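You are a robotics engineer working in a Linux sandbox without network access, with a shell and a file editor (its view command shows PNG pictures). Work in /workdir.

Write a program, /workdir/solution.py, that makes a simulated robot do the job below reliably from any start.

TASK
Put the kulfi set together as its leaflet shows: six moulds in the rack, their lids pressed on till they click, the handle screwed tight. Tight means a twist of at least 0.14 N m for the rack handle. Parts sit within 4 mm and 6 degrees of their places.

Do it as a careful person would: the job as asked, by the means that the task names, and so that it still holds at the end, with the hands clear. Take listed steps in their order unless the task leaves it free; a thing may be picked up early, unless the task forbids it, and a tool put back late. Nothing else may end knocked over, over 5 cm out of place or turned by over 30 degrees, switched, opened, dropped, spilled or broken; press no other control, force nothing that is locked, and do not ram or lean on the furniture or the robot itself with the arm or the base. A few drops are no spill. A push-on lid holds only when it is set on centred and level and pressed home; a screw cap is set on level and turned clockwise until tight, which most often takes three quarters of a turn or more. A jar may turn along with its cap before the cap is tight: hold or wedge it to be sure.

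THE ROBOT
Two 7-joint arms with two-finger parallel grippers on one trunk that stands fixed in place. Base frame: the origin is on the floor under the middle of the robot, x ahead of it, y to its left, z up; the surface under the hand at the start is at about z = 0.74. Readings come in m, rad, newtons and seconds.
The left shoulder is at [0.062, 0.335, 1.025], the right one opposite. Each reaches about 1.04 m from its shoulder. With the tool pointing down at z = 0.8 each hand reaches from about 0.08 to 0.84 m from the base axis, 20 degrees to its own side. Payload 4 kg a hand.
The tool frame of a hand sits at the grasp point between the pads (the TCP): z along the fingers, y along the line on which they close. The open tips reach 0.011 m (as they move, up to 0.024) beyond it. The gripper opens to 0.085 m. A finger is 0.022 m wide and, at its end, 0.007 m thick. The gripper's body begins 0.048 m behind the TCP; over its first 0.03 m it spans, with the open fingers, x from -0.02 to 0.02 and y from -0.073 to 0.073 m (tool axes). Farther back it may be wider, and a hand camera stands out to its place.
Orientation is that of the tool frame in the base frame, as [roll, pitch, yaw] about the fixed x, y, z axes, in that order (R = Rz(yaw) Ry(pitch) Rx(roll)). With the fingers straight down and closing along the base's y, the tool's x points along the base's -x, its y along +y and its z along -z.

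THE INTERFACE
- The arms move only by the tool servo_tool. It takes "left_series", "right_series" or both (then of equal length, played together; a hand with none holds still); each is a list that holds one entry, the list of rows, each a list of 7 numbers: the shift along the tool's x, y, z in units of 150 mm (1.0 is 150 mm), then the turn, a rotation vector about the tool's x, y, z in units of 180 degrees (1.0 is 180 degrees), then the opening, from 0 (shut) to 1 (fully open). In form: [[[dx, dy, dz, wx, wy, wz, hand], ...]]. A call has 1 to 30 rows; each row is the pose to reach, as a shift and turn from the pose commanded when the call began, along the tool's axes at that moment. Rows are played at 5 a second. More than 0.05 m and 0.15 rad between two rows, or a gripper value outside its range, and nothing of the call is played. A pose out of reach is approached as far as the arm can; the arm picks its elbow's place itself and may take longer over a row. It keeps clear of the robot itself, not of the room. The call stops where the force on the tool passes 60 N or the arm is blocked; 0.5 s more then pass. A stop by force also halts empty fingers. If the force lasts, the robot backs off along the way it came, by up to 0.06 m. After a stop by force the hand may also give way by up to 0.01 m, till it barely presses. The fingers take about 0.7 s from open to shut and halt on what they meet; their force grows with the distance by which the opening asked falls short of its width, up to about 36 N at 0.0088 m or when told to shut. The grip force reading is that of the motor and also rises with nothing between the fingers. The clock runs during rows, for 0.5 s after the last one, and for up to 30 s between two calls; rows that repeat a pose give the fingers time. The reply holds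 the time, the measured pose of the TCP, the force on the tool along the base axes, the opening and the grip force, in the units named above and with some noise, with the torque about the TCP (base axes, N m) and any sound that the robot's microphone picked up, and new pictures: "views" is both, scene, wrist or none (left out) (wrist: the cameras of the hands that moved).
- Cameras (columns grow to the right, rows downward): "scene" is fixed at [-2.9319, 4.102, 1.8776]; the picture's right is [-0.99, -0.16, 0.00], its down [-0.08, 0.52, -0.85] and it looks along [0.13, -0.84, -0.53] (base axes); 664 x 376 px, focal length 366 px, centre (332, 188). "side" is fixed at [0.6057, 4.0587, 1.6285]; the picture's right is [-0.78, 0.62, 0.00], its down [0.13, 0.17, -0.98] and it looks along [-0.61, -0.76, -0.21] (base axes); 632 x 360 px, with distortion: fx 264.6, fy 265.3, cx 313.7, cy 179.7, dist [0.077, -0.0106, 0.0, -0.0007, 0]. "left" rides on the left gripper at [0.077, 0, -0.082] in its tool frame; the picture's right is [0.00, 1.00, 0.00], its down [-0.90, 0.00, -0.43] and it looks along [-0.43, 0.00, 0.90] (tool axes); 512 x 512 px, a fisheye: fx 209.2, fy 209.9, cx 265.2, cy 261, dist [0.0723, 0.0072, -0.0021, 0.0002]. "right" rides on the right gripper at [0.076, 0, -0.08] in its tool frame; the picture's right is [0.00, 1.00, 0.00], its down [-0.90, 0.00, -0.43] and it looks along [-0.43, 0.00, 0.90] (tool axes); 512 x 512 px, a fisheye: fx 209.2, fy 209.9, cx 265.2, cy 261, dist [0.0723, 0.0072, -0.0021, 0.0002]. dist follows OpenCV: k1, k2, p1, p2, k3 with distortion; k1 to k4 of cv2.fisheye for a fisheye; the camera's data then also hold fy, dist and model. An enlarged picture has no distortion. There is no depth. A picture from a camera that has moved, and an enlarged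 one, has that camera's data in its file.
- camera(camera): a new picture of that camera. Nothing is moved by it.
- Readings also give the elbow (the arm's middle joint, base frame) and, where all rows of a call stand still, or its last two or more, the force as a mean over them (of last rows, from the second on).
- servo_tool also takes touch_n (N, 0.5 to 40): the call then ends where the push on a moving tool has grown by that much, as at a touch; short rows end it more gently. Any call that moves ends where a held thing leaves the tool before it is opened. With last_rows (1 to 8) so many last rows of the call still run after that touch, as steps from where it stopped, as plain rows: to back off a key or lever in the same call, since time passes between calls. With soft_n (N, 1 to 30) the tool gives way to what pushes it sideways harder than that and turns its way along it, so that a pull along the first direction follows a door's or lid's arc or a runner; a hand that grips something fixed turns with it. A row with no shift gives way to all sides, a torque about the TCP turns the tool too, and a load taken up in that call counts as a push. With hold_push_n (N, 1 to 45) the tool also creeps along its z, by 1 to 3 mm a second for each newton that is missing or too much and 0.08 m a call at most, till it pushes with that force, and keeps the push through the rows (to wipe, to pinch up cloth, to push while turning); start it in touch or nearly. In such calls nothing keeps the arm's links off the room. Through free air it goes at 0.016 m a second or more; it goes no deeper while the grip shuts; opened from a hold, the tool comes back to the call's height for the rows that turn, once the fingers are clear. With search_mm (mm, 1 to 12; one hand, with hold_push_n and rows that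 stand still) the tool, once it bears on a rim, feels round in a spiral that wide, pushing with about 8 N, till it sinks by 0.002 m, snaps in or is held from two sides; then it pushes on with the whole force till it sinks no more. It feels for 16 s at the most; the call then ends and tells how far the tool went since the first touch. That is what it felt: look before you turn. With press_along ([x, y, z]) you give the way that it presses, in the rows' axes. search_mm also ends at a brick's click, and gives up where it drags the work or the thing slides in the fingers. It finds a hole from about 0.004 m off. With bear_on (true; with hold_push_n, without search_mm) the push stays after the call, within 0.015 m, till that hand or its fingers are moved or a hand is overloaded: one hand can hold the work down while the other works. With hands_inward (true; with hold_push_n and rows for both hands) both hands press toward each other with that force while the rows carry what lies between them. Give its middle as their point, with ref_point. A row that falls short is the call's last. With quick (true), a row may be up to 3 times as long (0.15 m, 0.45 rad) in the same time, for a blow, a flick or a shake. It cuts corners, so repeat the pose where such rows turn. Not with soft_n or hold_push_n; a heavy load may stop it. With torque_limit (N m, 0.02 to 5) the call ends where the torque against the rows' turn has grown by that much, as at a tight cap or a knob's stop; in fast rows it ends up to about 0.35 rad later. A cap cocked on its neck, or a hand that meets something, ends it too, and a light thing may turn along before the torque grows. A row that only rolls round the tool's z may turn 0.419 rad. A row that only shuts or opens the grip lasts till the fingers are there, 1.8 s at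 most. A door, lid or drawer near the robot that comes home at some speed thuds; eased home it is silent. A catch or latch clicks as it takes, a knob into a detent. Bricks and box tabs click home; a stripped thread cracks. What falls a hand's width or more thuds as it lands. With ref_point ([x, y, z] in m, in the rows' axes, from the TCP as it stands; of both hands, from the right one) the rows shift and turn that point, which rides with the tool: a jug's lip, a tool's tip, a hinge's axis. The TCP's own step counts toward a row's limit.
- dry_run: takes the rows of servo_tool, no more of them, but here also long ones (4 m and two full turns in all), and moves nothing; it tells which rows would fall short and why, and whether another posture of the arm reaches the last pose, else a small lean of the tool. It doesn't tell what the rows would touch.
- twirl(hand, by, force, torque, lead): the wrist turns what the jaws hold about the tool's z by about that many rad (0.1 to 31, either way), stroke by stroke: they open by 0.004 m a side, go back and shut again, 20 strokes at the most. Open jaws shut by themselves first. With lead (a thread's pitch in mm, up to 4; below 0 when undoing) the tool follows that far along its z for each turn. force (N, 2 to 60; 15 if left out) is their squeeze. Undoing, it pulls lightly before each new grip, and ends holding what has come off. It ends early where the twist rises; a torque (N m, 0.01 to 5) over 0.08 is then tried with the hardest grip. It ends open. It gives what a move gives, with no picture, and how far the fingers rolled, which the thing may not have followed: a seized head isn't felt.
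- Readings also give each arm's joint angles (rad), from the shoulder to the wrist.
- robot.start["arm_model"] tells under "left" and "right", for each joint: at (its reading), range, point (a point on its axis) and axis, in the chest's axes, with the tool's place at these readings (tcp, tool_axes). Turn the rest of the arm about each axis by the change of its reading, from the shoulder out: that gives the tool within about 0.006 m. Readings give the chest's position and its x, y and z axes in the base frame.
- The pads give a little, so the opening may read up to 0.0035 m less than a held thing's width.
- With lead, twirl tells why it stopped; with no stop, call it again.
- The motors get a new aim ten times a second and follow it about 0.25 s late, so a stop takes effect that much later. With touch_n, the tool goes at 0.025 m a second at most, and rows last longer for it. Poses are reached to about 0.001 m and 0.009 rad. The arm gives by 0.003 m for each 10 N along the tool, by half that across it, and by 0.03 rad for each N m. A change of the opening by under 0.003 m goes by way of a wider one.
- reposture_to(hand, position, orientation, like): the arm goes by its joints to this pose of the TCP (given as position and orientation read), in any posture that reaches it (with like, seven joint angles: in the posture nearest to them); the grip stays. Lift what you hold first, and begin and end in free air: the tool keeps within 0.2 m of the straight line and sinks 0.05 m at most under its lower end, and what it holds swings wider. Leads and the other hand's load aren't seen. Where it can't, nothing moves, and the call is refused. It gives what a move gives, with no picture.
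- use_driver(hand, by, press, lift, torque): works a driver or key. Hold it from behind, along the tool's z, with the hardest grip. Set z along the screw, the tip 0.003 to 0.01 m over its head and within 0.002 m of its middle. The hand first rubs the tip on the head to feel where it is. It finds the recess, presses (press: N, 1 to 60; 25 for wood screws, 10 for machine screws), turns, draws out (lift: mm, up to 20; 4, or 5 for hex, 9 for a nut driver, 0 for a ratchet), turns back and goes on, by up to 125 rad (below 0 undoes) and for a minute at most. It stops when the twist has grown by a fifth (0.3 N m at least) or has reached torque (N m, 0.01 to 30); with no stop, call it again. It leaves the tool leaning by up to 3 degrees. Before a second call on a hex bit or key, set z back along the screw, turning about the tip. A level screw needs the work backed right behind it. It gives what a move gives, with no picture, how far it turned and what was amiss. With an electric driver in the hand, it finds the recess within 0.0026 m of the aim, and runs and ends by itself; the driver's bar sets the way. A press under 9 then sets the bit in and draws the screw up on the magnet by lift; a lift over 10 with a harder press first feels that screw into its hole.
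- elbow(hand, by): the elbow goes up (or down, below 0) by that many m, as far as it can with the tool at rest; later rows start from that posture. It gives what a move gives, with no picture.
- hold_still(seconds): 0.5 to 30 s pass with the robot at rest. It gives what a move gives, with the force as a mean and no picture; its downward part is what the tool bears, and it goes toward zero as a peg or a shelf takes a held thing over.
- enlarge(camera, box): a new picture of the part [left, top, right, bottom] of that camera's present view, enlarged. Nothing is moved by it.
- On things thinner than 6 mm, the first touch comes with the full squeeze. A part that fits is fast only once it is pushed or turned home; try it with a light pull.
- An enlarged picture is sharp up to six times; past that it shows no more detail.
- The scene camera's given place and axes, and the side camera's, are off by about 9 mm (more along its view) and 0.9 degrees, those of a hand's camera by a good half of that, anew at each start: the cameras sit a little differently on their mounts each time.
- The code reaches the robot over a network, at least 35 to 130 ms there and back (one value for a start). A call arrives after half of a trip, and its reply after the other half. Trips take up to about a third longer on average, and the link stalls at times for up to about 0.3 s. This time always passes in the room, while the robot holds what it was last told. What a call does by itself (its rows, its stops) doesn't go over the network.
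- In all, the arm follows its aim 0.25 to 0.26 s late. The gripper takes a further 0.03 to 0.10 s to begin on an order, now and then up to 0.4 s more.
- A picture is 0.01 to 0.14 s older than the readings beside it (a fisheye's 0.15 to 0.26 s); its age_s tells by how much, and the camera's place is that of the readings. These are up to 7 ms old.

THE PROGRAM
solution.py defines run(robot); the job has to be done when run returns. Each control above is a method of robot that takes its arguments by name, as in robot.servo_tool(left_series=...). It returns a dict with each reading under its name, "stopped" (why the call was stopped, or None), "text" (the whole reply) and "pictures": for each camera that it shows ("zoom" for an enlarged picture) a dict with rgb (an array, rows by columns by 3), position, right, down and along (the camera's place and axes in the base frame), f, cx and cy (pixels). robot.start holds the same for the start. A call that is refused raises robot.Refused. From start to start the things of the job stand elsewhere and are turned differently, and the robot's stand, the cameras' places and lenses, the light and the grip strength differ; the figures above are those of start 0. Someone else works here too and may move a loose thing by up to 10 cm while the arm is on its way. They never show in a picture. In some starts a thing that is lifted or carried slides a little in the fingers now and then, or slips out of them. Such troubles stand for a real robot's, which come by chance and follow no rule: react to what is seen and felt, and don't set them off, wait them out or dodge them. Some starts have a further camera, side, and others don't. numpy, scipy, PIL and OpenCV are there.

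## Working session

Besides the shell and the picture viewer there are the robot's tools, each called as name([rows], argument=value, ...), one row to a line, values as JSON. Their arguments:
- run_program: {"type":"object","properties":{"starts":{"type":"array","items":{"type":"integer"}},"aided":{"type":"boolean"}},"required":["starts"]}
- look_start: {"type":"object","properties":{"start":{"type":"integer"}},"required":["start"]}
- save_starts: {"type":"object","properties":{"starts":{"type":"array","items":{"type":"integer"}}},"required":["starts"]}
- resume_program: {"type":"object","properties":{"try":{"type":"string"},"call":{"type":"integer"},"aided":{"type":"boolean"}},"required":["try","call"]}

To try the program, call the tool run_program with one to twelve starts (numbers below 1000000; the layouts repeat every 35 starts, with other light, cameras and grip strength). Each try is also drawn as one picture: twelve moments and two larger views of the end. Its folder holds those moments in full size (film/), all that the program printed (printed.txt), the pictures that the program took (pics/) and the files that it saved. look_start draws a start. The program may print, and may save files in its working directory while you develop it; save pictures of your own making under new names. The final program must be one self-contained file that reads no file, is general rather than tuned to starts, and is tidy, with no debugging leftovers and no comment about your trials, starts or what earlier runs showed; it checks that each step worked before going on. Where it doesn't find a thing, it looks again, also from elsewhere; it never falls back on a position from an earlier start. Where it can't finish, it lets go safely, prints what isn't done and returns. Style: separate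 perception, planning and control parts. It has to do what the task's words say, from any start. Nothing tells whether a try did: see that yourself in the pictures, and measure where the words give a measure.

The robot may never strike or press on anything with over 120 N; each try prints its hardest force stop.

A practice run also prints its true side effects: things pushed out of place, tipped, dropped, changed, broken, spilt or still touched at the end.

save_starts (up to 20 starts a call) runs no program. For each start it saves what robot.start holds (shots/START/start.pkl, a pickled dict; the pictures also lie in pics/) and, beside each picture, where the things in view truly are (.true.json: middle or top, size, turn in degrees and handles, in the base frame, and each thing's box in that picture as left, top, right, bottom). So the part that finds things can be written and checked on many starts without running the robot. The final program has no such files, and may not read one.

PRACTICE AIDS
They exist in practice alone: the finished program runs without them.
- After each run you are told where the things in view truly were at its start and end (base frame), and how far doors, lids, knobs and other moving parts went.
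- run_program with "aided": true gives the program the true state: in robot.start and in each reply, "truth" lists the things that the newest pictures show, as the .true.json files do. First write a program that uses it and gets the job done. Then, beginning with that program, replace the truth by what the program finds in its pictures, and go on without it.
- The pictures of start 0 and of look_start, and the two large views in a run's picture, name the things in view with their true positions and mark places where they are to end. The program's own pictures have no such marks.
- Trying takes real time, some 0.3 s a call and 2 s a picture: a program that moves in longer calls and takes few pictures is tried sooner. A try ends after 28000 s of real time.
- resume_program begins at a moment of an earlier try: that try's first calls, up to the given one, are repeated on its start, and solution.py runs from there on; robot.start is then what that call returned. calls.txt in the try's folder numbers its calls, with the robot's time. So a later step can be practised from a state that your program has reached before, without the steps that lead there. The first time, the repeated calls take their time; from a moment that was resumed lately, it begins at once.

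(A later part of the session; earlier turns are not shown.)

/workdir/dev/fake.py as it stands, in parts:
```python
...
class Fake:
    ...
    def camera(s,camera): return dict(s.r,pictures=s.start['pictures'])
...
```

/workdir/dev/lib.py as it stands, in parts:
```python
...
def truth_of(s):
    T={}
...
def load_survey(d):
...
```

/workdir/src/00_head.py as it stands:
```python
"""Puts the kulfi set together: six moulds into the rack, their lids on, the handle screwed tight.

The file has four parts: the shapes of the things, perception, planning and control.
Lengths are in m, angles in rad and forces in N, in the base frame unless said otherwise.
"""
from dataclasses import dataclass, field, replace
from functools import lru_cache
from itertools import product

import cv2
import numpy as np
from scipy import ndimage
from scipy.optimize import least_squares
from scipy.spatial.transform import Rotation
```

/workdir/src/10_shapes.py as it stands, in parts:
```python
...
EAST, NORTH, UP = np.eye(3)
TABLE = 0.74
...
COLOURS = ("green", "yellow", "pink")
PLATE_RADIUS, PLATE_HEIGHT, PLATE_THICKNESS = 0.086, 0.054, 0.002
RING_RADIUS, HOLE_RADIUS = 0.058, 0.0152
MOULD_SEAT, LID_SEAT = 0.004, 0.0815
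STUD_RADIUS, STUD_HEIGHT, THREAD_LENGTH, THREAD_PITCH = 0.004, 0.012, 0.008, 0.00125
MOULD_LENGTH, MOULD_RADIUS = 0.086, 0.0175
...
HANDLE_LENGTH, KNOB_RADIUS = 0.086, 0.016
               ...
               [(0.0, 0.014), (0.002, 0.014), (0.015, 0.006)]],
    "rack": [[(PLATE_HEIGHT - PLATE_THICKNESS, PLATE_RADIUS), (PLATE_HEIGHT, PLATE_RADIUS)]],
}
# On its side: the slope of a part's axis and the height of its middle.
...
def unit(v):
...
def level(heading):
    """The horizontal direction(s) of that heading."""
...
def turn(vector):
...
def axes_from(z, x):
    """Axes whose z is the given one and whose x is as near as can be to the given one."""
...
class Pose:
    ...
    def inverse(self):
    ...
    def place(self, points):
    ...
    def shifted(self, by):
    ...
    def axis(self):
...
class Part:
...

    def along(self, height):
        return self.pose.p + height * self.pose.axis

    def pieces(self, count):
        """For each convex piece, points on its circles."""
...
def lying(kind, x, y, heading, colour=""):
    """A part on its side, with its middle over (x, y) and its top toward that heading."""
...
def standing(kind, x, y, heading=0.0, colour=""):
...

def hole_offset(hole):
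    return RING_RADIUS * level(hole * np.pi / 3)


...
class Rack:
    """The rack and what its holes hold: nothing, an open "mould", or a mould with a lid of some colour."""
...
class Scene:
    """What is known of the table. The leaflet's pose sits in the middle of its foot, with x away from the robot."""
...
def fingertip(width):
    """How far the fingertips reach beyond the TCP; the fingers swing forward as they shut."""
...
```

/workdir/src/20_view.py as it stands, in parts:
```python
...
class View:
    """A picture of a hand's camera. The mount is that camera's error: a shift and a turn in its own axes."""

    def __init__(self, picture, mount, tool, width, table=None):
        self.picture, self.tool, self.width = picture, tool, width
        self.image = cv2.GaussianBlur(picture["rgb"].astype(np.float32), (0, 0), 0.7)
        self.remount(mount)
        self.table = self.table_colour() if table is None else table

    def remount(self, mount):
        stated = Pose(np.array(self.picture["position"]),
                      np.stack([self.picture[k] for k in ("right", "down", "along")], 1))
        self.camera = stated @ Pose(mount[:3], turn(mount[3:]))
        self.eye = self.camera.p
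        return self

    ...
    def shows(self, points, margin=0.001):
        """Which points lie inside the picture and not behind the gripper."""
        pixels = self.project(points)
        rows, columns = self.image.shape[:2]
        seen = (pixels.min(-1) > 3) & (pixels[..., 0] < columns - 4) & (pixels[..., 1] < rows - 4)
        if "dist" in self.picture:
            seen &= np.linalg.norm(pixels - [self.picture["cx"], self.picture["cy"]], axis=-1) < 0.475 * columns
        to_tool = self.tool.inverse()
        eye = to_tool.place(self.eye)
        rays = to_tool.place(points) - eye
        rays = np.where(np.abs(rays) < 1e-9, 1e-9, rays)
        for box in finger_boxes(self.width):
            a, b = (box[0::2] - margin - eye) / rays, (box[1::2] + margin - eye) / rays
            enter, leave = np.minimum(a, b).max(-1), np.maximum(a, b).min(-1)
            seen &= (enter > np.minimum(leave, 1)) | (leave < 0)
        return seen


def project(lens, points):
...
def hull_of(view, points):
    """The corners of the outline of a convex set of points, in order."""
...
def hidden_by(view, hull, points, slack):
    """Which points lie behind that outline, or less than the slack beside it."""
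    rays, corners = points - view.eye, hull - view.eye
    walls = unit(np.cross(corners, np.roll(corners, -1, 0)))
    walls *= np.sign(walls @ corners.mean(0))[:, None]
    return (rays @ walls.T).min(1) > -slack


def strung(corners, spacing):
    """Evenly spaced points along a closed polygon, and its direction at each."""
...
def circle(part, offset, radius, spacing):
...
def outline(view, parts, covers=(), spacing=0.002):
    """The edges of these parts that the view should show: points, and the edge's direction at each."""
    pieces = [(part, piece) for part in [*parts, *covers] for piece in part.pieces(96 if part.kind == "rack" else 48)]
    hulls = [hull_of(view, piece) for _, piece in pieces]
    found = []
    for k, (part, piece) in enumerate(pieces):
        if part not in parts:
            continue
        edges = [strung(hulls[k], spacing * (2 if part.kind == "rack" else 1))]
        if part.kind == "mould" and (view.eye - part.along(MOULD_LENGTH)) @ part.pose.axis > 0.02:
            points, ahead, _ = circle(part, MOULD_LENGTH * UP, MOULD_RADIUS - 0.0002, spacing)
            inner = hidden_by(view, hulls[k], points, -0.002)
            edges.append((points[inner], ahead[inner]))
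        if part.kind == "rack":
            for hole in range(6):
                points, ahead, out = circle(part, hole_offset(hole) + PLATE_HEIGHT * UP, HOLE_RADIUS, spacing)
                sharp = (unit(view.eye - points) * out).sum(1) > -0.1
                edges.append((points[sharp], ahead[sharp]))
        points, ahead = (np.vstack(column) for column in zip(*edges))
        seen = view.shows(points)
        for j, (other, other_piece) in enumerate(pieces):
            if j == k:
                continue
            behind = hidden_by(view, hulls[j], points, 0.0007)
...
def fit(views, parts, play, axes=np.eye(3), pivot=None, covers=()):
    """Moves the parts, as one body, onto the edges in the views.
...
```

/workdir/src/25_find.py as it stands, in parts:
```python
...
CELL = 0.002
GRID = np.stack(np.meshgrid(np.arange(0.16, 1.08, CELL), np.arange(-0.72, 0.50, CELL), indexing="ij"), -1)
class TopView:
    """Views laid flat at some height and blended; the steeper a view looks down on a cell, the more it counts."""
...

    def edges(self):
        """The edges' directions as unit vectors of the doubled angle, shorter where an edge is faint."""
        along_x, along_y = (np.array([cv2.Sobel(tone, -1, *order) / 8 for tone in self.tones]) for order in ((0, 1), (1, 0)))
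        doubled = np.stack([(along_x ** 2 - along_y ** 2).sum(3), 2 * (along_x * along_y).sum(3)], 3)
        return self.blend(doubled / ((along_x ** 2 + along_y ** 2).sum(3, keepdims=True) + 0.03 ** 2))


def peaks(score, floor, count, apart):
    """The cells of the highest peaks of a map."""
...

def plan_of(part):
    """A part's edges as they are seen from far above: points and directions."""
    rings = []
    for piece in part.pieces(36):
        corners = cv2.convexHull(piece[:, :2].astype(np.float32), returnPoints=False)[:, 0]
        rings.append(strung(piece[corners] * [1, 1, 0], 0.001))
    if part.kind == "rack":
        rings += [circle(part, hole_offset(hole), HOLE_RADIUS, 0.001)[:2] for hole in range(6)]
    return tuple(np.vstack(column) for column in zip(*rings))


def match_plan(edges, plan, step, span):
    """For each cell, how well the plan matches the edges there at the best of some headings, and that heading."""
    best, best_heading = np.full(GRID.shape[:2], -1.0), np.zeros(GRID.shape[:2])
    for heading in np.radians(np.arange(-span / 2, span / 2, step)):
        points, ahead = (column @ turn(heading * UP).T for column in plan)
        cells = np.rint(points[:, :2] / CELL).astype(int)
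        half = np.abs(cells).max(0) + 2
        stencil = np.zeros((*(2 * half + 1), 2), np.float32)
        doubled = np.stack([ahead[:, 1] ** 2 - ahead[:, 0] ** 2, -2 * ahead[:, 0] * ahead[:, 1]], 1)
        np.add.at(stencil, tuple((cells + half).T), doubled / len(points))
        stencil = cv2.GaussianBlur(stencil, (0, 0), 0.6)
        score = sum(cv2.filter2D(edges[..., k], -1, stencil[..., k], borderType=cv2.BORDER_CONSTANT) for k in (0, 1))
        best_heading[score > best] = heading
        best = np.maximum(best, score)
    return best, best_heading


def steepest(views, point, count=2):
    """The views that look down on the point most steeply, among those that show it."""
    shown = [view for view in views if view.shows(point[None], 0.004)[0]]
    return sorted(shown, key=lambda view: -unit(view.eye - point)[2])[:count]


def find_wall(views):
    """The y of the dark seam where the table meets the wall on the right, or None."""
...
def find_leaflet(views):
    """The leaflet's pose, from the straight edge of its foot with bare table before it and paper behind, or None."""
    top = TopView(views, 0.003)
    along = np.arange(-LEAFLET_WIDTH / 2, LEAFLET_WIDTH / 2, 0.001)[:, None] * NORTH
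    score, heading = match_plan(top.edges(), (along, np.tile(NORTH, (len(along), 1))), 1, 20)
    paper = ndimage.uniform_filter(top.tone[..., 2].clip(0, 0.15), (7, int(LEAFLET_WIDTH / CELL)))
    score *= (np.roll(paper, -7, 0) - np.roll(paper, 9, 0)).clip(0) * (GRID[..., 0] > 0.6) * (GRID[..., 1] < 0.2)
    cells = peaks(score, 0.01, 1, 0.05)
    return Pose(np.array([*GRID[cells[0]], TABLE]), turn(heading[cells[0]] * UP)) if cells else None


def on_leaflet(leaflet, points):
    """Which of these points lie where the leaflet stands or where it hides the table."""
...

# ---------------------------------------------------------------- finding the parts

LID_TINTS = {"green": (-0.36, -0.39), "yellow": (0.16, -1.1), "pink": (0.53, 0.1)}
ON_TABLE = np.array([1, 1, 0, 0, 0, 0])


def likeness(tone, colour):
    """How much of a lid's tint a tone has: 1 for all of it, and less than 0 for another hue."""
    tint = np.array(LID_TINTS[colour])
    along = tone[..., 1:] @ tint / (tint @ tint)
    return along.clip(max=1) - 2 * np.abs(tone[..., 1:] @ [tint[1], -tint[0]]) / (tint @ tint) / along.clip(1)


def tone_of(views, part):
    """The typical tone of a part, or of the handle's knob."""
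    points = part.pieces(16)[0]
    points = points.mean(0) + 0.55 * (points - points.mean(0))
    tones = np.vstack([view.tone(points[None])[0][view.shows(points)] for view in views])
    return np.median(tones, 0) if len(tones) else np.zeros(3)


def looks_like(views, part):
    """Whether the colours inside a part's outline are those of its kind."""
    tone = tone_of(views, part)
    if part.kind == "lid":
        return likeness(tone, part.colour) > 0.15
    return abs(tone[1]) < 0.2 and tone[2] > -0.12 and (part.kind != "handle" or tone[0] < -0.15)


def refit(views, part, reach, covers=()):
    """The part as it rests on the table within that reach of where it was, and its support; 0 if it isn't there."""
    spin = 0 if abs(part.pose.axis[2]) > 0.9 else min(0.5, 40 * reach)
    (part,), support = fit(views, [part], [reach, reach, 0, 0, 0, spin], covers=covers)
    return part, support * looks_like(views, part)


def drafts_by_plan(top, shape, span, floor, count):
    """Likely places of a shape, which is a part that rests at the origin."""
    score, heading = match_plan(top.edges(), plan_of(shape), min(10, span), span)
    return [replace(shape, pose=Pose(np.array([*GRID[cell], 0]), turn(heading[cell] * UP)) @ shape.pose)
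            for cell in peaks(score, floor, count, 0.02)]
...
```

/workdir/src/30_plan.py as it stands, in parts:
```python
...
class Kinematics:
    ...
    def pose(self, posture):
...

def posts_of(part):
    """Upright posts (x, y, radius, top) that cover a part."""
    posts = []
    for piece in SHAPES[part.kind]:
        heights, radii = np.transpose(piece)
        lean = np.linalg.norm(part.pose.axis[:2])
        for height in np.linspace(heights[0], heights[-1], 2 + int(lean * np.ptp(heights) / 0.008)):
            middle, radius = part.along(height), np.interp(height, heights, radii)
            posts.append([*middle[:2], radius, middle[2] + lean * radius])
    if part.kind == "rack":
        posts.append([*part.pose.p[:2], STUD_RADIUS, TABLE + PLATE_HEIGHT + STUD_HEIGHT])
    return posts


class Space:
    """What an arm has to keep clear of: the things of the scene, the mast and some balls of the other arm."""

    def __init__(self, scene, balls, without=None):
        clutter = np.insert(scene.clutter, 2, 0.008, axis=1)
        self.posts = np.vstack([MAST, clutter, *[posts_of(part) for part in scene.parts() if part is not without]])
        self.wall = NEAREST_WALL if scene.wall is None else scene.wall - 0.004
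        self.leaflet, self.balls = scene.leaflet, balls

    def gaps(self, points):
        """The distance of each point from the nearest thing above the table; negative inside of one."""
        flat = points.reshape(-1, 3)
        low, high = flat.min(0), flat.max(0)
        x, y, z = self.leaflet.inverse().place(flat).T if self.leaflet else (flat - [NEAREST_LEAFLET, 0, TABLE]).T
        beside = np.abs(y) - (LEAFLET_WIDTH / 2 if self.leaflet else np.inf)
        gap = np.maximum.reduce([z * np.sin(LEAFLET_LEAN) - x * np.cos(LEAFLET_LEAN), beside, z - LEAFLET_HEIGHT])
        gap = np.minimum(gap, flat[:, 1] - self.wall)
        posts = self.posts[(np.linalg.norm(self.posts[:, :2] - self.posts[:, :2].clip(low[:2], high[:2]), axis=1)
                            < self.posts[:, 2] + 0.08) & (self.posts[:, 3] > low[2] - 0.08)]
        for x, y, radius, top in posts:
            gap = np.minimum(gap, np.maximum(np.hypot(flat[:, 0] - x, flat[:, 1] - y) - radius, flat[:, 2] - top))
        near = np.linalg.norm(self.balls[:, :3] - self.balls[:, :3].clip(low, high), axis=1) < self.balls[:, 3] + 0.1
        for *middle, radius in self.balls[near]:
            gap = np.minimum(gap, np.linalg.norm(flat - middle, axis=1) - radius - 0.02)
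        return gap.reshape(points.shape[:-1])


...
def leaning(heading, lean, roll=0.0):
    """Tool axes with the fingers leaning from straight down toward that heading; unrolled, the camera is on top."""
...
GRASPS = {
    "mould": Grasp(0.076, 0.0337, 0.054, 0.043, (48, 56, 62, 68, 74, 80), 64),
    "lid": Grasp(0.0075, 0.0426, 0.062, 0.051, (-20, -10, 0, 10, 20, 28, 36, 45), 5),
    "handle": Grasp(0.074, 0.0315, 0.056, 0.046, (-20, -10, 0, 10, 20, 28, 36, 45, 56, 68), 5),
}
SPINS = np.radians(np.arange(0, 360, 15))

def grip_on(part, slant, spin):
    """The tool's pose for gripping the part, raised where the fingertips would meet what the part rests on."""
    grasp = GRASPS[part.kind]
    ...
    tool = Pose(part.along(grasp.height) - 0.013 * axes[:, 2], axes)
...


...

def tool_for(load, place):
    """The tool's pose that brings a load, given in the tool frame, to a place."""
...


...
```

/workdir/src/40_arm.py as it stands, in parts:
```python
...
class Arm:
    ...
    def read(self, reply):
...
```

```bash
cd /workdir && python - <<'E'
s=open('src/10_shapes.py').read()
s=s.replace('''    "rack": [[(PLATE_HEIGHT - PLATE_THICKNESS, PLATE_RADIUS), (PLATE_HEIGHT, PLATE_RADIUS)]],
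''','''    "rack": [[(PLATE_HEIGHT - PLATE_THICKNESS, PLATE_RADIUS), (PLATE_HEIGHT, PLATE_RADIUS)],
             [(PLATE_HEIGHT, STUD_RADIUS), (PLATE_HEIGHT + STUD_HEIGHT, STUD_RADIUS)]],
''')
s=s.replace('''    def along(self, height):''','''    def moved(self, by):
        """The part carried along by a pose."""
        return replace(self, pose=by @ self.pose)

    def along(self, height):''')
open('src/10_shapes.py','w').write(s)

s=open('src/20_view.py').read()
s=s.replace('''width, table=None):
        self.picture, self.tool, self.width = picture, tool, width
''','''width, table=None, load=None):
        self.picture, self.tool, self.width, self.load = picture, tool, width, load
''')
s=s.replace('''not behind the gripper."""''','''not behind the gripper or its load."""''')
s=s.replace('''            seen &= (enter > np.minimum(leave, 1)) | (leave < 0)
''','''            seen &= (enter > np.minimum(leave, 1)) | (leave < 0)
        for piece in self.load.moved(self.tool).pieces(12) if self.load else []:
            seen &= ~hidden_by(self, hull_of(self, piece), points, 0.006)
''')
s=s.replace("return (rays @ walls.T).min(1) > -slack","return (rays @ walls.T).min(-1) > -slack")
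s=s.replace('''        edges = [strung(hulls[k], spacing * (2 if part.kind == "rack" else 1))]
''','''        plate = part.kind == "rack" and piece[:, 2].min() < TABLE + PLATE_HEIGHT - PLATE_THICKNESS / 2
        edges = [strung(hulls[k], spacing * (2 if plate else 1))]
''')
s=s.replace('''        if part.kind == "rack":
            for hole''','''        if plate:
            for hole''')
s=s.replace('''        plate = part.kind == "rack" and piece[:, 2].min() < TABLE + PLATE_HEIGHT - PLATE_THICKNESS / 2
''','''        plate = part.kind == "rack" and np.ptp(piece[:, 0]) > PLATE_RADIUS
''')
open('src/20_view.py','w').write(s)

s=open('src/25_find.py').read()
s=s.replace("(GRID[..., 0] > 0.6) * (GRID[..., 1] < 0.2)","(np.abs(GRID[..., 0] - 0.8) < 0.2) * (GRID[..., 1] < 0.2)")
s=s.replace('''    def edges(self):''','''    @cached_property
    def edges(self):''').replace('.edges()','.edges')
a=s.index('def plan_of'); b=s.index('def match_plan')
s=s[:a]+'''def plan_of(part):
    """A part's edges as they are seen from far above: points and directions."""
    rings = []
    for piece in part.pieces(36):
        corners = cv2.convexHull(piece[:, :2].astype(np.float32), returnPoints=False)[:, 0]
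        rings.append(strung(piece[corners] * [1, 1, 0], 0.001))
    return tuple(np.vstack(column) for column in zip(*rings))


def at_cells(layer, points):
    """A map's values under these points."""
    cells = np.rint((points[..., :2] - GRID[0, 0]) / CELL).astype(int).clip(0, np.array(GRID.shape[:2]) - 1)
    return layer[cells[..., 0], cells[..., 1]]


'''+s[b:]
s=s.replace('''def steepest(''','''def match_circle(top, radius):
    return match_plan(top.edges, circle(standing("rack", 0, 0), np.zeros(3), radius, 0.001)[:2], 1, 1)[0]


def steepest(''')
s=s[:s.index('# ---------------------------------------------------------------- finding the parts')]+'''# ---------------------------------------------------------------- finding the parts

LID_TINTS = {"green": (-0.36, -0.39), "yellow": (0.16, -1.1), "pink": (0.53, 0.1)}
SET = {"mould": 6, "green lid": 2, "yellow lid": 2, "pink lid": 2, "handle": 1}
SEEN = 0.38    # a part counts as seen where this share of its outline lies on edges


def likeness(tone, colour):
    """How much of a lid's tint a tone has: 1 for all of it, and less than 0 for another hue."""
    tint = np.array(LID_TINTS[colour])
    along = tone[..., 1:] @ tint / (tint @ tint)
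    return along.clip(max=1) - 2 * np.abs(tone[..., 1:] @ [tint[1], -tint[0]]) / (tint @ tint) / along.clip(1)


def looks_like(views, part):
    """Whether the tones inside a part's outline are those of its kind: evenly tinted, black or grey."""
    points = part.pieces(16)[0]
    points = points.mean(0) + 0.55 * (points - points.mean(0))
    tones = [view.tone(points[None])[0][view.shows(points)] for view in views]
    tones = max(tones, key=len)
    if len(tones) < 8:
        return False
    low, tone, high = np.percentile(tones, [20, 50, 80], axis=0)
    if part.kind == "lid":
        return likeness(tone, part.colour) > 0.15 and high[0] - low[0] < (0.35 if part.pose.axis[2] > 0.9 else 1)
    return abs(tone[1]) < 0.2 and tone[2] > (0.04 if part.kind == "handle" else -0.12)


def refit(views, part, reach, covers=()):
    """The part as it rests within that reach of where it was, and its support, which is 0 if it looks wrong."""
    spin = 0 if abs(part.pose.axis[2]) > 0.9 else 25 * reach
    (part,), support = fit(views, [part], [reach, reach, 0, 0, 0, spin], covers=covers)
    return part, support * looks_like(views, part)


def refit_load(view, load):
    """The load as the fingers really hold it, or None."""
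    tool, pivot = view.tool, view.tool.place(0.013 * UP)
    view = View(view.picture, view.mount, tool, view.width, view.table)
    tries = []
    for shift, swing in ((0.004, 0.08), (0.01, 0.4)):
        (part,), _ = fit([view], [load.moved(tool)], [shift, 0.001, shift, 0.02, swing, 0.02], tool.R, pivot)
        tries.append(fit([view], [part], [0.002, 0.001, 0.002, 0.02, 0.05, 0.02], tool.R, pivot))
        if tries[-1][1] > 0.7:
            break
    (part,), support = max(tries, key=lambda pair: pair[1])
    print("   load", round(support, 2), ((part.moved(tool.inverse()).pose.p - load.pose.p) * 1000).round(1), np.degrees(part.moved(tool.inverse()).pose.axis - load.pose.axis).round(1))  # dev
    return part.moved(tool.inverse()) if support > SEEN else None


def refit_rack(views, rack, reach):
    """The rack within that reach of where it was, and its support."""
    parts, _ = fit(views, rack.parts(), [reach, reach, 0, 0, 0, 10 * reach], pivot=rack.plate.pose.p)
    (plate,), support = fit(views, parts[:1], [0.001, 0.001, 0, 0, 0, 0.01], covers=parts[1:])
    return Rack(plate, rack.holes, rack.handle and parts[-1]), support


def find_rack(views):
    """The rack with what its holes hold, as the view shows it that shows it best, or None."""
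    found = []
    for view in views:
        plate, mouth = TopView([view], PLATE_HEIGHT), TopView([view], MOULD_SEAT + MOULD_LENGTH)
        rim = match_circle(plate, PLATE_RADIUS)
        cells = peaks(rim, 0.15, 2, 0.05)
        if not cells:
            continue
        maps = [ndimage.maximum_filter(match_circle(top, radius), 3)
                for top, radius in ((plate, HOLE_RADIUS), (mouth, MOULD_RADIUS))]
        maps += [1.2 * ndimage.uniform_filter((likeness(mouth.tone, colour) > 0.2) * 1.0, 17) * (mouth.weights[0] > 0)
                 for colour in COLOURS]
        for cell, heading in product(cells, np.radians(np.arange(-30, 30, 1.5))):
            draft = standing("rack", *GRID[cell], heading)
            scores = np.array([at_cells(layer, draft.pose.place(hole_offset(np.arange(6)))) for layer in maps])
            holes = tuple(("", "mould", *COLOURS)[k] for k in scores.argmax(0))
            found.append((rim[cell] * scores.max(0).mean(), view, Rack(draft, holes)))
    quality, view, rack = max(found, key=lambda entry: entry[0], default=(0, None, None))
    print("   rack quality", round(quality, 2), rack and rack.holes)  # dev
    return refit_rack([view], rack, 0.004)[0] if quality > 0.08 else None


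def drafts_by_plan(top, shape, span, floor, count):
    """Likely places of a shape, which is a part that rests at the origin."""
    score, heading = match_plan(top.edges, plan_of(shape), min(10, span), span)
    return [shape.moved(Pose(np.array([*GRID[cell], 0]), turn(heading[cell] * UP)))
            for cell in peaks(score, floor, count, 0.014)]


def lid_drafts(top):
    for colour in COLOURS:
        patches = ndimage.gaussian_filter((likeness(top.tone, colour) > 0.2) * 1.0, 5)
        for cell in peaks(patches, 0.25, 8, 0.04):
            yield standing("lid", *GRID[cell], colour=colour)


def foreign(tone):
    """Where a tone isn't that of the table, in light or in shade."""
    return (np.abs(tone[..., 1]) > 0.12) | (tone[..., 2] > 0.08) | (tone[..., 2] < -0.25)


def stands_alone(top, part):
    """Whether there is bare table round most of the part."""
    points, _ = plan_of(part)
    ring = points + 0.014 * unit(points - points.mean(0))
    return np.mean(~foreign(at_cells(top.tone, ring)) & (at_cells(top.weights.sum(0), ring) > 0.02)) > 0.5


def overlap(part, other):
    a, b = np.array(posts_of(part)), np.array(posts_of(other))
    return (np.linalg.norm(a[:, None, :2] - b[:, :2], axis=2) < a[:, None, 2] + b[:, 2] - 0.006).any()


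def missing(scene, loads):
    """How many parts of each name are neither in the scene nor in a hand."""
    names = [part.name for part in [*scene.parts(), *loads]]
    return {name: count - names.count(name) for name, count in SET.items() if count > names.count(name)}


def find_loose(views, scene, loads):
    """The parts that lie or stand on the table, as many as the set has left."""
    low, high = TopView(views, 0.012), TopView(views, HANDLE_LENGTH - 0.004)
    wanted = missing(replace(scene, loose=[]), loads)
    drafts = [*lid_drafts(low), *drafts_by_plan(high, standing("handle", 0, 0), 1, 0.1, 40),
              *drafts_by_plan(low, lying("handle", 0, 0, 0), 360, 0.3, 10),
              *drafts_by_plan(low, lying("mould", 0, 0, 0), 360, 0.22, 60)]
    found = []
    for draft in drafts:
        seen = steepest(views, draft.middle)
        if (draft.name in wanted and seen and not on_leaflet(scene.leaflet, draft.middle)
                and not overlap(draft, scene.rack.plate) and stands_alone(low, draft) and looks_like(seen, draft)):
            found.append(refit(seen, draft, 0.005, scene.rack.parts()))
    loose = []
    for part, support in sorted(found, key=lambda pair: -pair[1]):
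        if support > 0.45 and wanted[part.name] and not any(overlap(part, other) for other in loose):
            wanted[part.name] -= 1
            loose.append(part)
    return loose


def find_clutter(views, scene):
    """Places (x, y, top) of all else that stands near the parts; it is taken to be as high as the pan support."""
    top = TopView(views, 0.005)
    points = np.dstack([GRID, np.full(GRID.shape[:2], TABLE + 0.005)])[::5, ::5]
    weights = top.weights[:, ::5, ::5].copy()
    for view, weight in zip(views, weights):
        for piece in [piece for part in scene.parts() for piece in part.pieces(16)]:
            footed = np.vstack([piece, piece * [1, 1, 0] + TABLE * UP])
            weight[hidden_by(view, hull_of(view, footed), points, 0.01)] = 0
    odd = np.array([cv2.dilate(foreign(tone).astype(np.uint8), None)[::5, ::5] for tone in cv_smooth(top.tones)])
    there = ((weights * odd).sum(0) > 0.6 * weights.sum(0) + 0.01) & (points[..., 1] > scene.wall + 0.02)
    there &= ~on_leaflet(scene.leaflet, points)
    there &= np.min([np.linalg.norm(points - part.middle, axis=2) for part in scene.parts()], 0) < 0.2
    rays = np.array([view.eye for view in views])[weights.argmax(0)[there]] - points[there]
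    return np.vstack([points[there] + rays / rays[:, 2:] * rise for rise in (0.015, 0.055)])


'''
s=s.replace("cv_smooth(top.tones)","ndimage.median_filter(top.tones, (1, 3, 3, 1))")
open('src/25_find.py','w').write(s)
s=open('src/20_view.py').read()
s=s.replace('''        self.eye = self.camera.p
''','''        self.eye, self.mount = self.camera.p, mount
''')
open('src/20_view.py','w').write(s)
s=open('src/00_head.py').read().replace("import lru_cache","import cached_property, lru_cache"); open('src/00_head.py','w').write(s)

s=open('src/30_plan.py').read()
a=s.index('def posts_of'); b=s.index('class Space')
posts=s[a:b].replace('''    if part.kind == "rack":
        posts.append([*part.pose.p[:2], STUD_RADIUS, TABLE + PLATE_HEIGHT + STUD_HEIGHT])
''','')
s=s[:a]+s[b:]
a=s.index('def grip_on'); b=s.index('def tool_for')
s=s[:a]+'''def grip_on(part, slant, closing):
    """The tool's pose for gripping the part along that line, raised where the fingertips would meet the ground."""
    grasp = GRASPS[part.kind]
    axes = axes_from(part.pose.axis, np.cross(part.pose.axis, closing)) @ leaning(0.0, np.radians(slant))
    tool = Pose(part.along(grasp.height) - 0.013 * axes[:, 2], axes)
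    tips = tool.place([[x, y, fingertip(grasp.width)] for x in (-0.011, 0.011)
                       for y in (-grasp.wide / 2 - 0.008, grasp.wide / 2 + 0.008)])
    ground = min(piece[:, 2].min() for piece in part.pieces(12))
    return tool.shifted(UP * max(0, ground + 0.002 - tips[:, 2].min()))


def pick_goals(part, slant):
    for closing in level(SPINS) @ axes_from(part.pose.axis, UP + 0.001 * EAST).T:
        tool = grip_on(part, slant, closing)
        if tool.axis[2] < -0.55 and abs(closing[2]) < 0.3:
            yield tool, np.radians(slant - GRASPS[part.kind].best_slant) ** 2 + 2 * abs(closing[2]), slant


'''+s[b:]
open('src/30_plan.py','w').write(s)
s=open('src/10_shapes.py').read()
s=s.replace('def hole_offset',posts+'def hole_offset')
open('src/10_shapes.py','w').write(s)
E
cat > dev/v2.py <<'E'
from lib import *
ims=[]
for s in map(int,sys.argv[1:]):
    V,w=load_survey(f'01[23]_start{s}'); T=truth_of(s); t=time.time()
    sc=Scene(wall=find_wall(V),leaflet=find_leaflet(V),rack=find_rack(V)); t1=time.time()
    sc.loose=find_loose(V,sc,[]); t2=time.time(); sc.clutter=find_clutter(V,sc)
    out=[]
    for p in sc.parts():
        out.append('%s%.1f'%(p.kind[0],1000*min(np.linalg.norm(p.middle-t['centre']) if p.kind in t['name'].split()[-1] and p.colour in t['name'] else 9 for t in T)))
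    print(s,sc.leaflet.p[:2],'%.1f %.1f %.1f'%(t1-t,t2-t1,time.time()-t2),missing(sc,[]),' '.join(out),len(sc.clutter))
    L,rg,by=np.moveaxis(TopView(V,0.012).tone,2,0)
    im=(np.exp(np.dstack([L+by*2/3,L-by/3-rg/2,L-by/3+rg/2]))*150).clip(0,255).astype(np.uint8)
    for c in sc.clutter: cv2.circle(im,tuple(int(v) for v in ((c[:2]-GRID[0,0])/CELL)[::-1]),1,(0,0,255),-1)
    ims.append(im[::-1,::-1])
cv2.imwrite('dev/a.png',cv2.resize(np.vstack([np.hstack(ims[:3]),np.hstack(ims[3:6])]),None,fx=.7,fy=.7,interpolation=cv2.INTER_AREA))
E
python dev/v2.py 1 3 8 10 12 19
```

```text
   rack quality 0.69 ('', '', '', '', '', '')
1 [ 0.818 -0.21 ] 12.4 26.2 2.0 {} r1.4 l1.8 m1.2 l1.1 l0.9 l0.6 h0.6 m1.5 m1.2 m1.1 m1.1 l0.8 m0.4 l1.9 156
   rack quality 0.51 ('', '', '', '', '', '')
3 [ 0.852 -0.148] 11.5 25.4 1.8 {} r0.5 h0.4 l1.9 l0.5 m0.7 m0.5 l1.2 l2.5 m0.3 l1.5 m0.7 m0.7 l1.3 m2.4 86
   rack quality 0.58 ('', '', '', '', '', '')
8 [ 0.872 -0.204] 12.5 25.4 2.4 {} r0.3 l2.3 h1.3 m3.3 l1.0 l0.9 m1.4 l2.5 l1.4 l0.7 m3.4 m1.7 m509.8 m604.1 498
   rack quality 0.57 ('', '', '', '', '', '')
10 [ 0.932 -0.072] 10.3 21.9 1.6 {'green lid': 1} r0.4 l0.5 l0.6 h1.4 l1.9 l1.0 m0.5 l0.5 m0.9 m0.8 m1.5 m9.1 m0.8 74
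   rack quality 0.6 ('', '', '', '', '', '')
12 [ 0.876 -0.21 ] 9.6 25.6 1.7 {} r0.8 l0.7 l0.9 h0.3 m0.5 l1.3 l0.7 m0.7 m0.7 m0.8 l2.4 l1.1 m0.3 m594.1 644
   rack quality 0.54 ('', '', '', '', '', '')
19 [ 0.906 -0.112] 9.5 20.1 1.5 {'yellow lid': 1, 'pink lid': 1} r1.0 l0.7 h1.3 l0.7 m1.4 l0.8 m0.2 m0.9 m0.5 m0.8 l1.9 m0.4 104
```

```bash
cd /workdir && wc -l src/*.py dev/*.py && cat src/00_head.py src/10_shapes.py
```

```text
   15 src/00_head.py
  210 src/10_shapes.py
  221 src/20_view.py
  291 src/25_find.py
  330 src/30_plan.py
   82 src/40_arm.py
   86 src/50_job.py
   69 dev/base.py
   25 dev/c1.py
   25 dev/c2.py
   33 dev/c3.py
   51 dev/e1.py
   63 dev/e2.py
   42 dev/e3.py
   23 dev/fake.py
   19 dev/h1.py
   31 dev/k1.py
   65 dev/kin.py
   35 dev/lib.py
   18 dev/o1.py
   11 dev/p1.py
   21 dev/s1.py
   10 dev/s2.py
   12 dev/sheet.py
    8 dev/t1.py
    4 dev/t2.py
   11 dev/v1.py
   15 dev/v2.py
   17 dev/v3.py
   41 dev/vis0.py
   27 dev/wrap.py
 1911 total
"""Puts the kulfi set together: six moulds into the rack, their lids on, the handle screwed tight.

The file has four parts: the shapes of the things, perception, planning and control.
Lengths are in m, angles in rad and forces in N, in the base frame unless said otherwise.
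"""
from dataclasses import dataclass, field, replace
from functools import cached_property, lru_cache
from itertools import product

import cv2
import numpy as np
from scipy import ndimage
from scipy.optimize import least_squares
from scipy.spatial.transform import Rotation

# ======================================================================================
# Geometry and the shapes of the things
# ======================================================================================

EAST, NORTH, UP = np.eye(3)
TABLE = 0.74
HANDS = ("right", "left")

# The leaflet's steps 3 to 5; seen from above the colours also follow anticlockwise in this order.
COLOURS = ("green", "yellow", "pink")

PLATE_RADIUS, PLATE_HEIGHT, PLATE_THICKNESS = 0.086, 0.054, 0.002
RING_RADIUS, HOLE_RADIUS = 0.058, 0.0152
MOULD_SEAT, LID_SEAT = 0.004, 0.0815
STUD_RADIUS, STUD_HEIGHT, THREAD_LENGTH, THREAD_PITCH = 0.004, 0.012, 0.008, 0.00125
MOULD_LENGTH, MOULD_RADIUS = 0.086, 0.0175
LID_HEIGHT, LID_RADIUS, DIMPLE_RADIUS = 0.015, 0.0215, 0.006
HANDLE_LENGTH, KNOB_RADIUS = 0.086, 0.016
LEAFLET_WIDTH, LEAFLET_HEIGHT, LEAFLET_LEAN = 0.42, 0.265, 0.47

# Every part is turned about its z. It is a list of convex pieces, each a list of (height, radius).
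SHAPES = {
    "mould": [[(0.0, 0.0053), (0.0018, 0.007), (0.073, MOULD_RADIUS), (MOULD_LENGTH, MOULD_RADIUS)]],
    "lid": [[(0.0, LID_RADIUS), (0.0135, LID_RADIUS), (LID_HEIGHT, 0.020)]],
    "handle": [[(0.062, KNOB_RADIUS), (0.084, KNOB_RADIUS), (HANDLE_LENGTH, 0.0145)],
               [(0.015, 0.006), (0.062, 0.006)],
               [(0.0, 0.014), (0.002, 0.014), (0.015, 0.006)]],
    "rack": [[(PLATE_HEIGHT - PLATE_THICKNESS, PLATE_RADIUS), (PLATE_HEIGHT, PLATE_RADIUS)],
             [(PLATE_HEIGHT, STUD_RADIUS), (PLATE_HEIGHT + STUD_HEIGHT, STUD_RADIUS)]],
}
# On its side: the slope of a part's axis and the height of its middle.
LYING = {"mould": (0.118, 0.0122), "lid": (0.0, LID_RADIUS), "handle": (0.03, 0.0153)}


def unit(v):
    v = np.asarray(v, float)
    return v / np.maximum(np.linalg.norm(v, axis=-1, keepdims=True), 1e-12)


def wrap(angle):
    return (angle + np.pi) % (2 * np.pi) - np.pi


def level(heading):
    """The horizontal direction(s) of that heading."""
    heading = np.asarray(heading, float)
    return np.stack([np.cos(heading), np.sin(heading), np.zeros_like(heading)], -1)


def heading_of(v):
    return np.arctan2(v[1], v[0])


def turn(vector):
    return Rotation.from_rotvec(vector).as_matrix()


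def axes_from(z, x):
    """Axes whose z is the given one and whose x is as near as can be to the given one."""
    z = unit(z)
    x = unit(x - z * (x @ z))
    return np.stack([x, np.cross(z, x), z], 1)


@dataclass(frozen=True, eq=False)
class Pose:
    p: np.ndarray
    R: np.ndarray = field(default_factory=lambda: np.eye(3))

    def __matmul__(self, other):
        return Pose(self.p + self.R @ other.p, self.R @ other.R)

    def inverse(self):
        return Pose(-self.R.T @ self.p, self.R.T)

    def place(self, points):
        return self.p + np.asarray(points) @ self.R.T

    def shifted(self, by):
        return Pose(self.p + by, self.R)

    def turned(self, vector, about):
        spin = turn(vector)
        return Pose(about + spin @ (self.p - about), spin @ self.R)

    def toward(self, other, share):
        spin = Rotation.from_matrix(other.R @ self.R.T).as_rotvec()
        return Pose(self.p + share * (other.p - self.p), turn(share * spin) @ self.R)

    def angle_to(self, other):
        return Rotation.from_matrix(other.R @ self.R.T).magnitude()

    @property
    def axis(self):
        return self.R[:, 2]


@dataclass(eq=False)
class Part:
    """A thing of the set. Its pose sits at the mould's tip, the lid's rim or the handle's or rack's foot."""
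    kind: str
    pose: Pose
    colour: str = ""

    @property
    def name(self):
        return f"{self.colour} {self.kind}".strip()

    @property
    def middle(self):
        return self.along(max(h for piece in SHAPES[self.kind] for h, _ in piece) / 2)

    def moved(self, by):
        """The part carried along by a pose."""
        return replace(self, pose=by @ self.pose)

    def along(self, height):
        return self.pose.p + height * self.pose.axis

    def pieces(self, count):
        """For each convex piece, points on its circles."""
        ring = level(np.arange(count) * 2 * np.pi / count)
        return [self.pose.place(np.vstack([r * ring + h * UP for h, r in piece])) for piece in SHAPES[self.kind]]


def lying(kind, x, y, heading, colour=""):
    """A part on its side, with its middle over (x, y) and its top toward that heading."""
    slope, height = LYING[kind]
    part = Part(kind, Pose(np.zeros(3), axes_from(np.cos(slope) * level(heading) + np.sin(slope) * UP, UP)), colour)
    return replace(part, pose=part.pose.shifted([x, y, TABLE + height] - part.middle))


def standing(kind, x, y, heading=0.0, colour=""):
    return Part(kind, Pose(np.array([x, y, TABLE]), turn(heading * UP)), colour)


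def posts_of(part):
    """Upright posts (x, y, radius, top) that cover a part."""
    posts = []
    for piece in SHAPES[part.kind]:
        heights, radii = np.transpose(piece)
        lean = np.linalg.norm(part.pose.axis[:2])
        for height in np.linspace(heights[0], heights[-1], 2 + int(lean * np.ptp(heights) / 0.008)):
            middle, radius = part.along(height), np.interp(height, heights, radii)
            posts.append([*middle[:2], radius, middle[2] + lean * radius])
    return posts


def hole_offset(hole):
    return RING_RADIUS * level(hole * np.pi / 3)


@dataclass(eq=False)
class Rack:
    """The rack and what its holes hold: nothing, an open "mould", or a mould with a lid of some colour."""
    plate: Part
    holes: tuple = ("",) * 6
    handle: Part = None

    def seat(self, kind, hole=None, colour=""):
        """That part in its place on the rack."""
        height = {"mould": MOULD_SEAT, "lid": LID_SEAT, "handle": PLATE_HEIGHT}[kind]
        offset = height * UP + (0 if hole is None else hole_offset(hole))
        return Part(kind, self.plate.pose @ Pose(offset), colour)

    def filled(self, hole, content):
        return replace(self, holes=(*self.holes[:hole], content, *self.holes[hole + 1:]))

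    def parts(self):
        moulds = [self.seat("mould", hole) for hole, content in enumerate(self.holes) if content]
        lids = [self.seat("lid", hole, content) for hole, content in enumerate(self.holes) if content in COLOURS]
        return [self.plate, *moulds, *lids] + [self.handle] * (self.handle is not None)


@dataclass(eq=False)
class Scene:
    """What is known of the table. The leaflet's pose sits in the middle of its foot, with x away from the robot."""
    wall: float = None
    leaflet: Pose = None
    rack: Rack = None
    loose: list = field(default_factory=list)
    clutter: np.ndarray = field(default_factory=lambda: np.zeros((0, 3)))

    def parts(self):
        return (self.rack.parts() if self.rack else []) + self.loose


def fingertip(width):
    """How far the fingertips reach beyond the TCP; the fingers swing forward as they shut."""
    return np.sqrt(0.0572 ** 2 - (width / 2 - 0.0049) ** 2) - 0.0322


def finger_boxes(width):
    """The gripper as boxes [x0, x1, y0, y1, z0, z1] in the tool frame."""
    tip, half = fingertip(width), width / 2
    side = np.array([[-0.011, 0.011, half, half + 0.008, tip - 0.02, tip],
                     [-0.011, 0.011, half, half + 0.0135, tip - 0.0375, tip - 0.02],
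                     [-0.0195, 0.0195, half, half + 0.031, tip - 0.056, tip - 0.036],
                     [-0.0195, 0.0195, 0.7 * half, max(half + 0.033, 0.056), -0.047, tip - 0.055]])
    other_side = side[:, [0, 1, 3, 2, 4, 5]] * [1, 1, -1, -1, 1, 1]
    palm = max(half + 0.033, 0.066)
    return np.vstack([side, other_side, [-0.0195, 0.0195, -palm, palm, -0.10, -0.046]])


WRIST_BOXES = np.array([[-0.038, 0.038, -0.034, 0.034, -0.19, -0.098],    # the gripper's base
                        [-0.053, -0.03, -0.017, 0.017, -0.116, -0.08],    # the box on its back
                        [0.06, 0.10, -0.016, 0.016, -0.12, -0.083],       # the camera
                        [0.04, 0.077, -0.046, 0.046, -0.168, -0.143]])    # the ledge behind the camera
```

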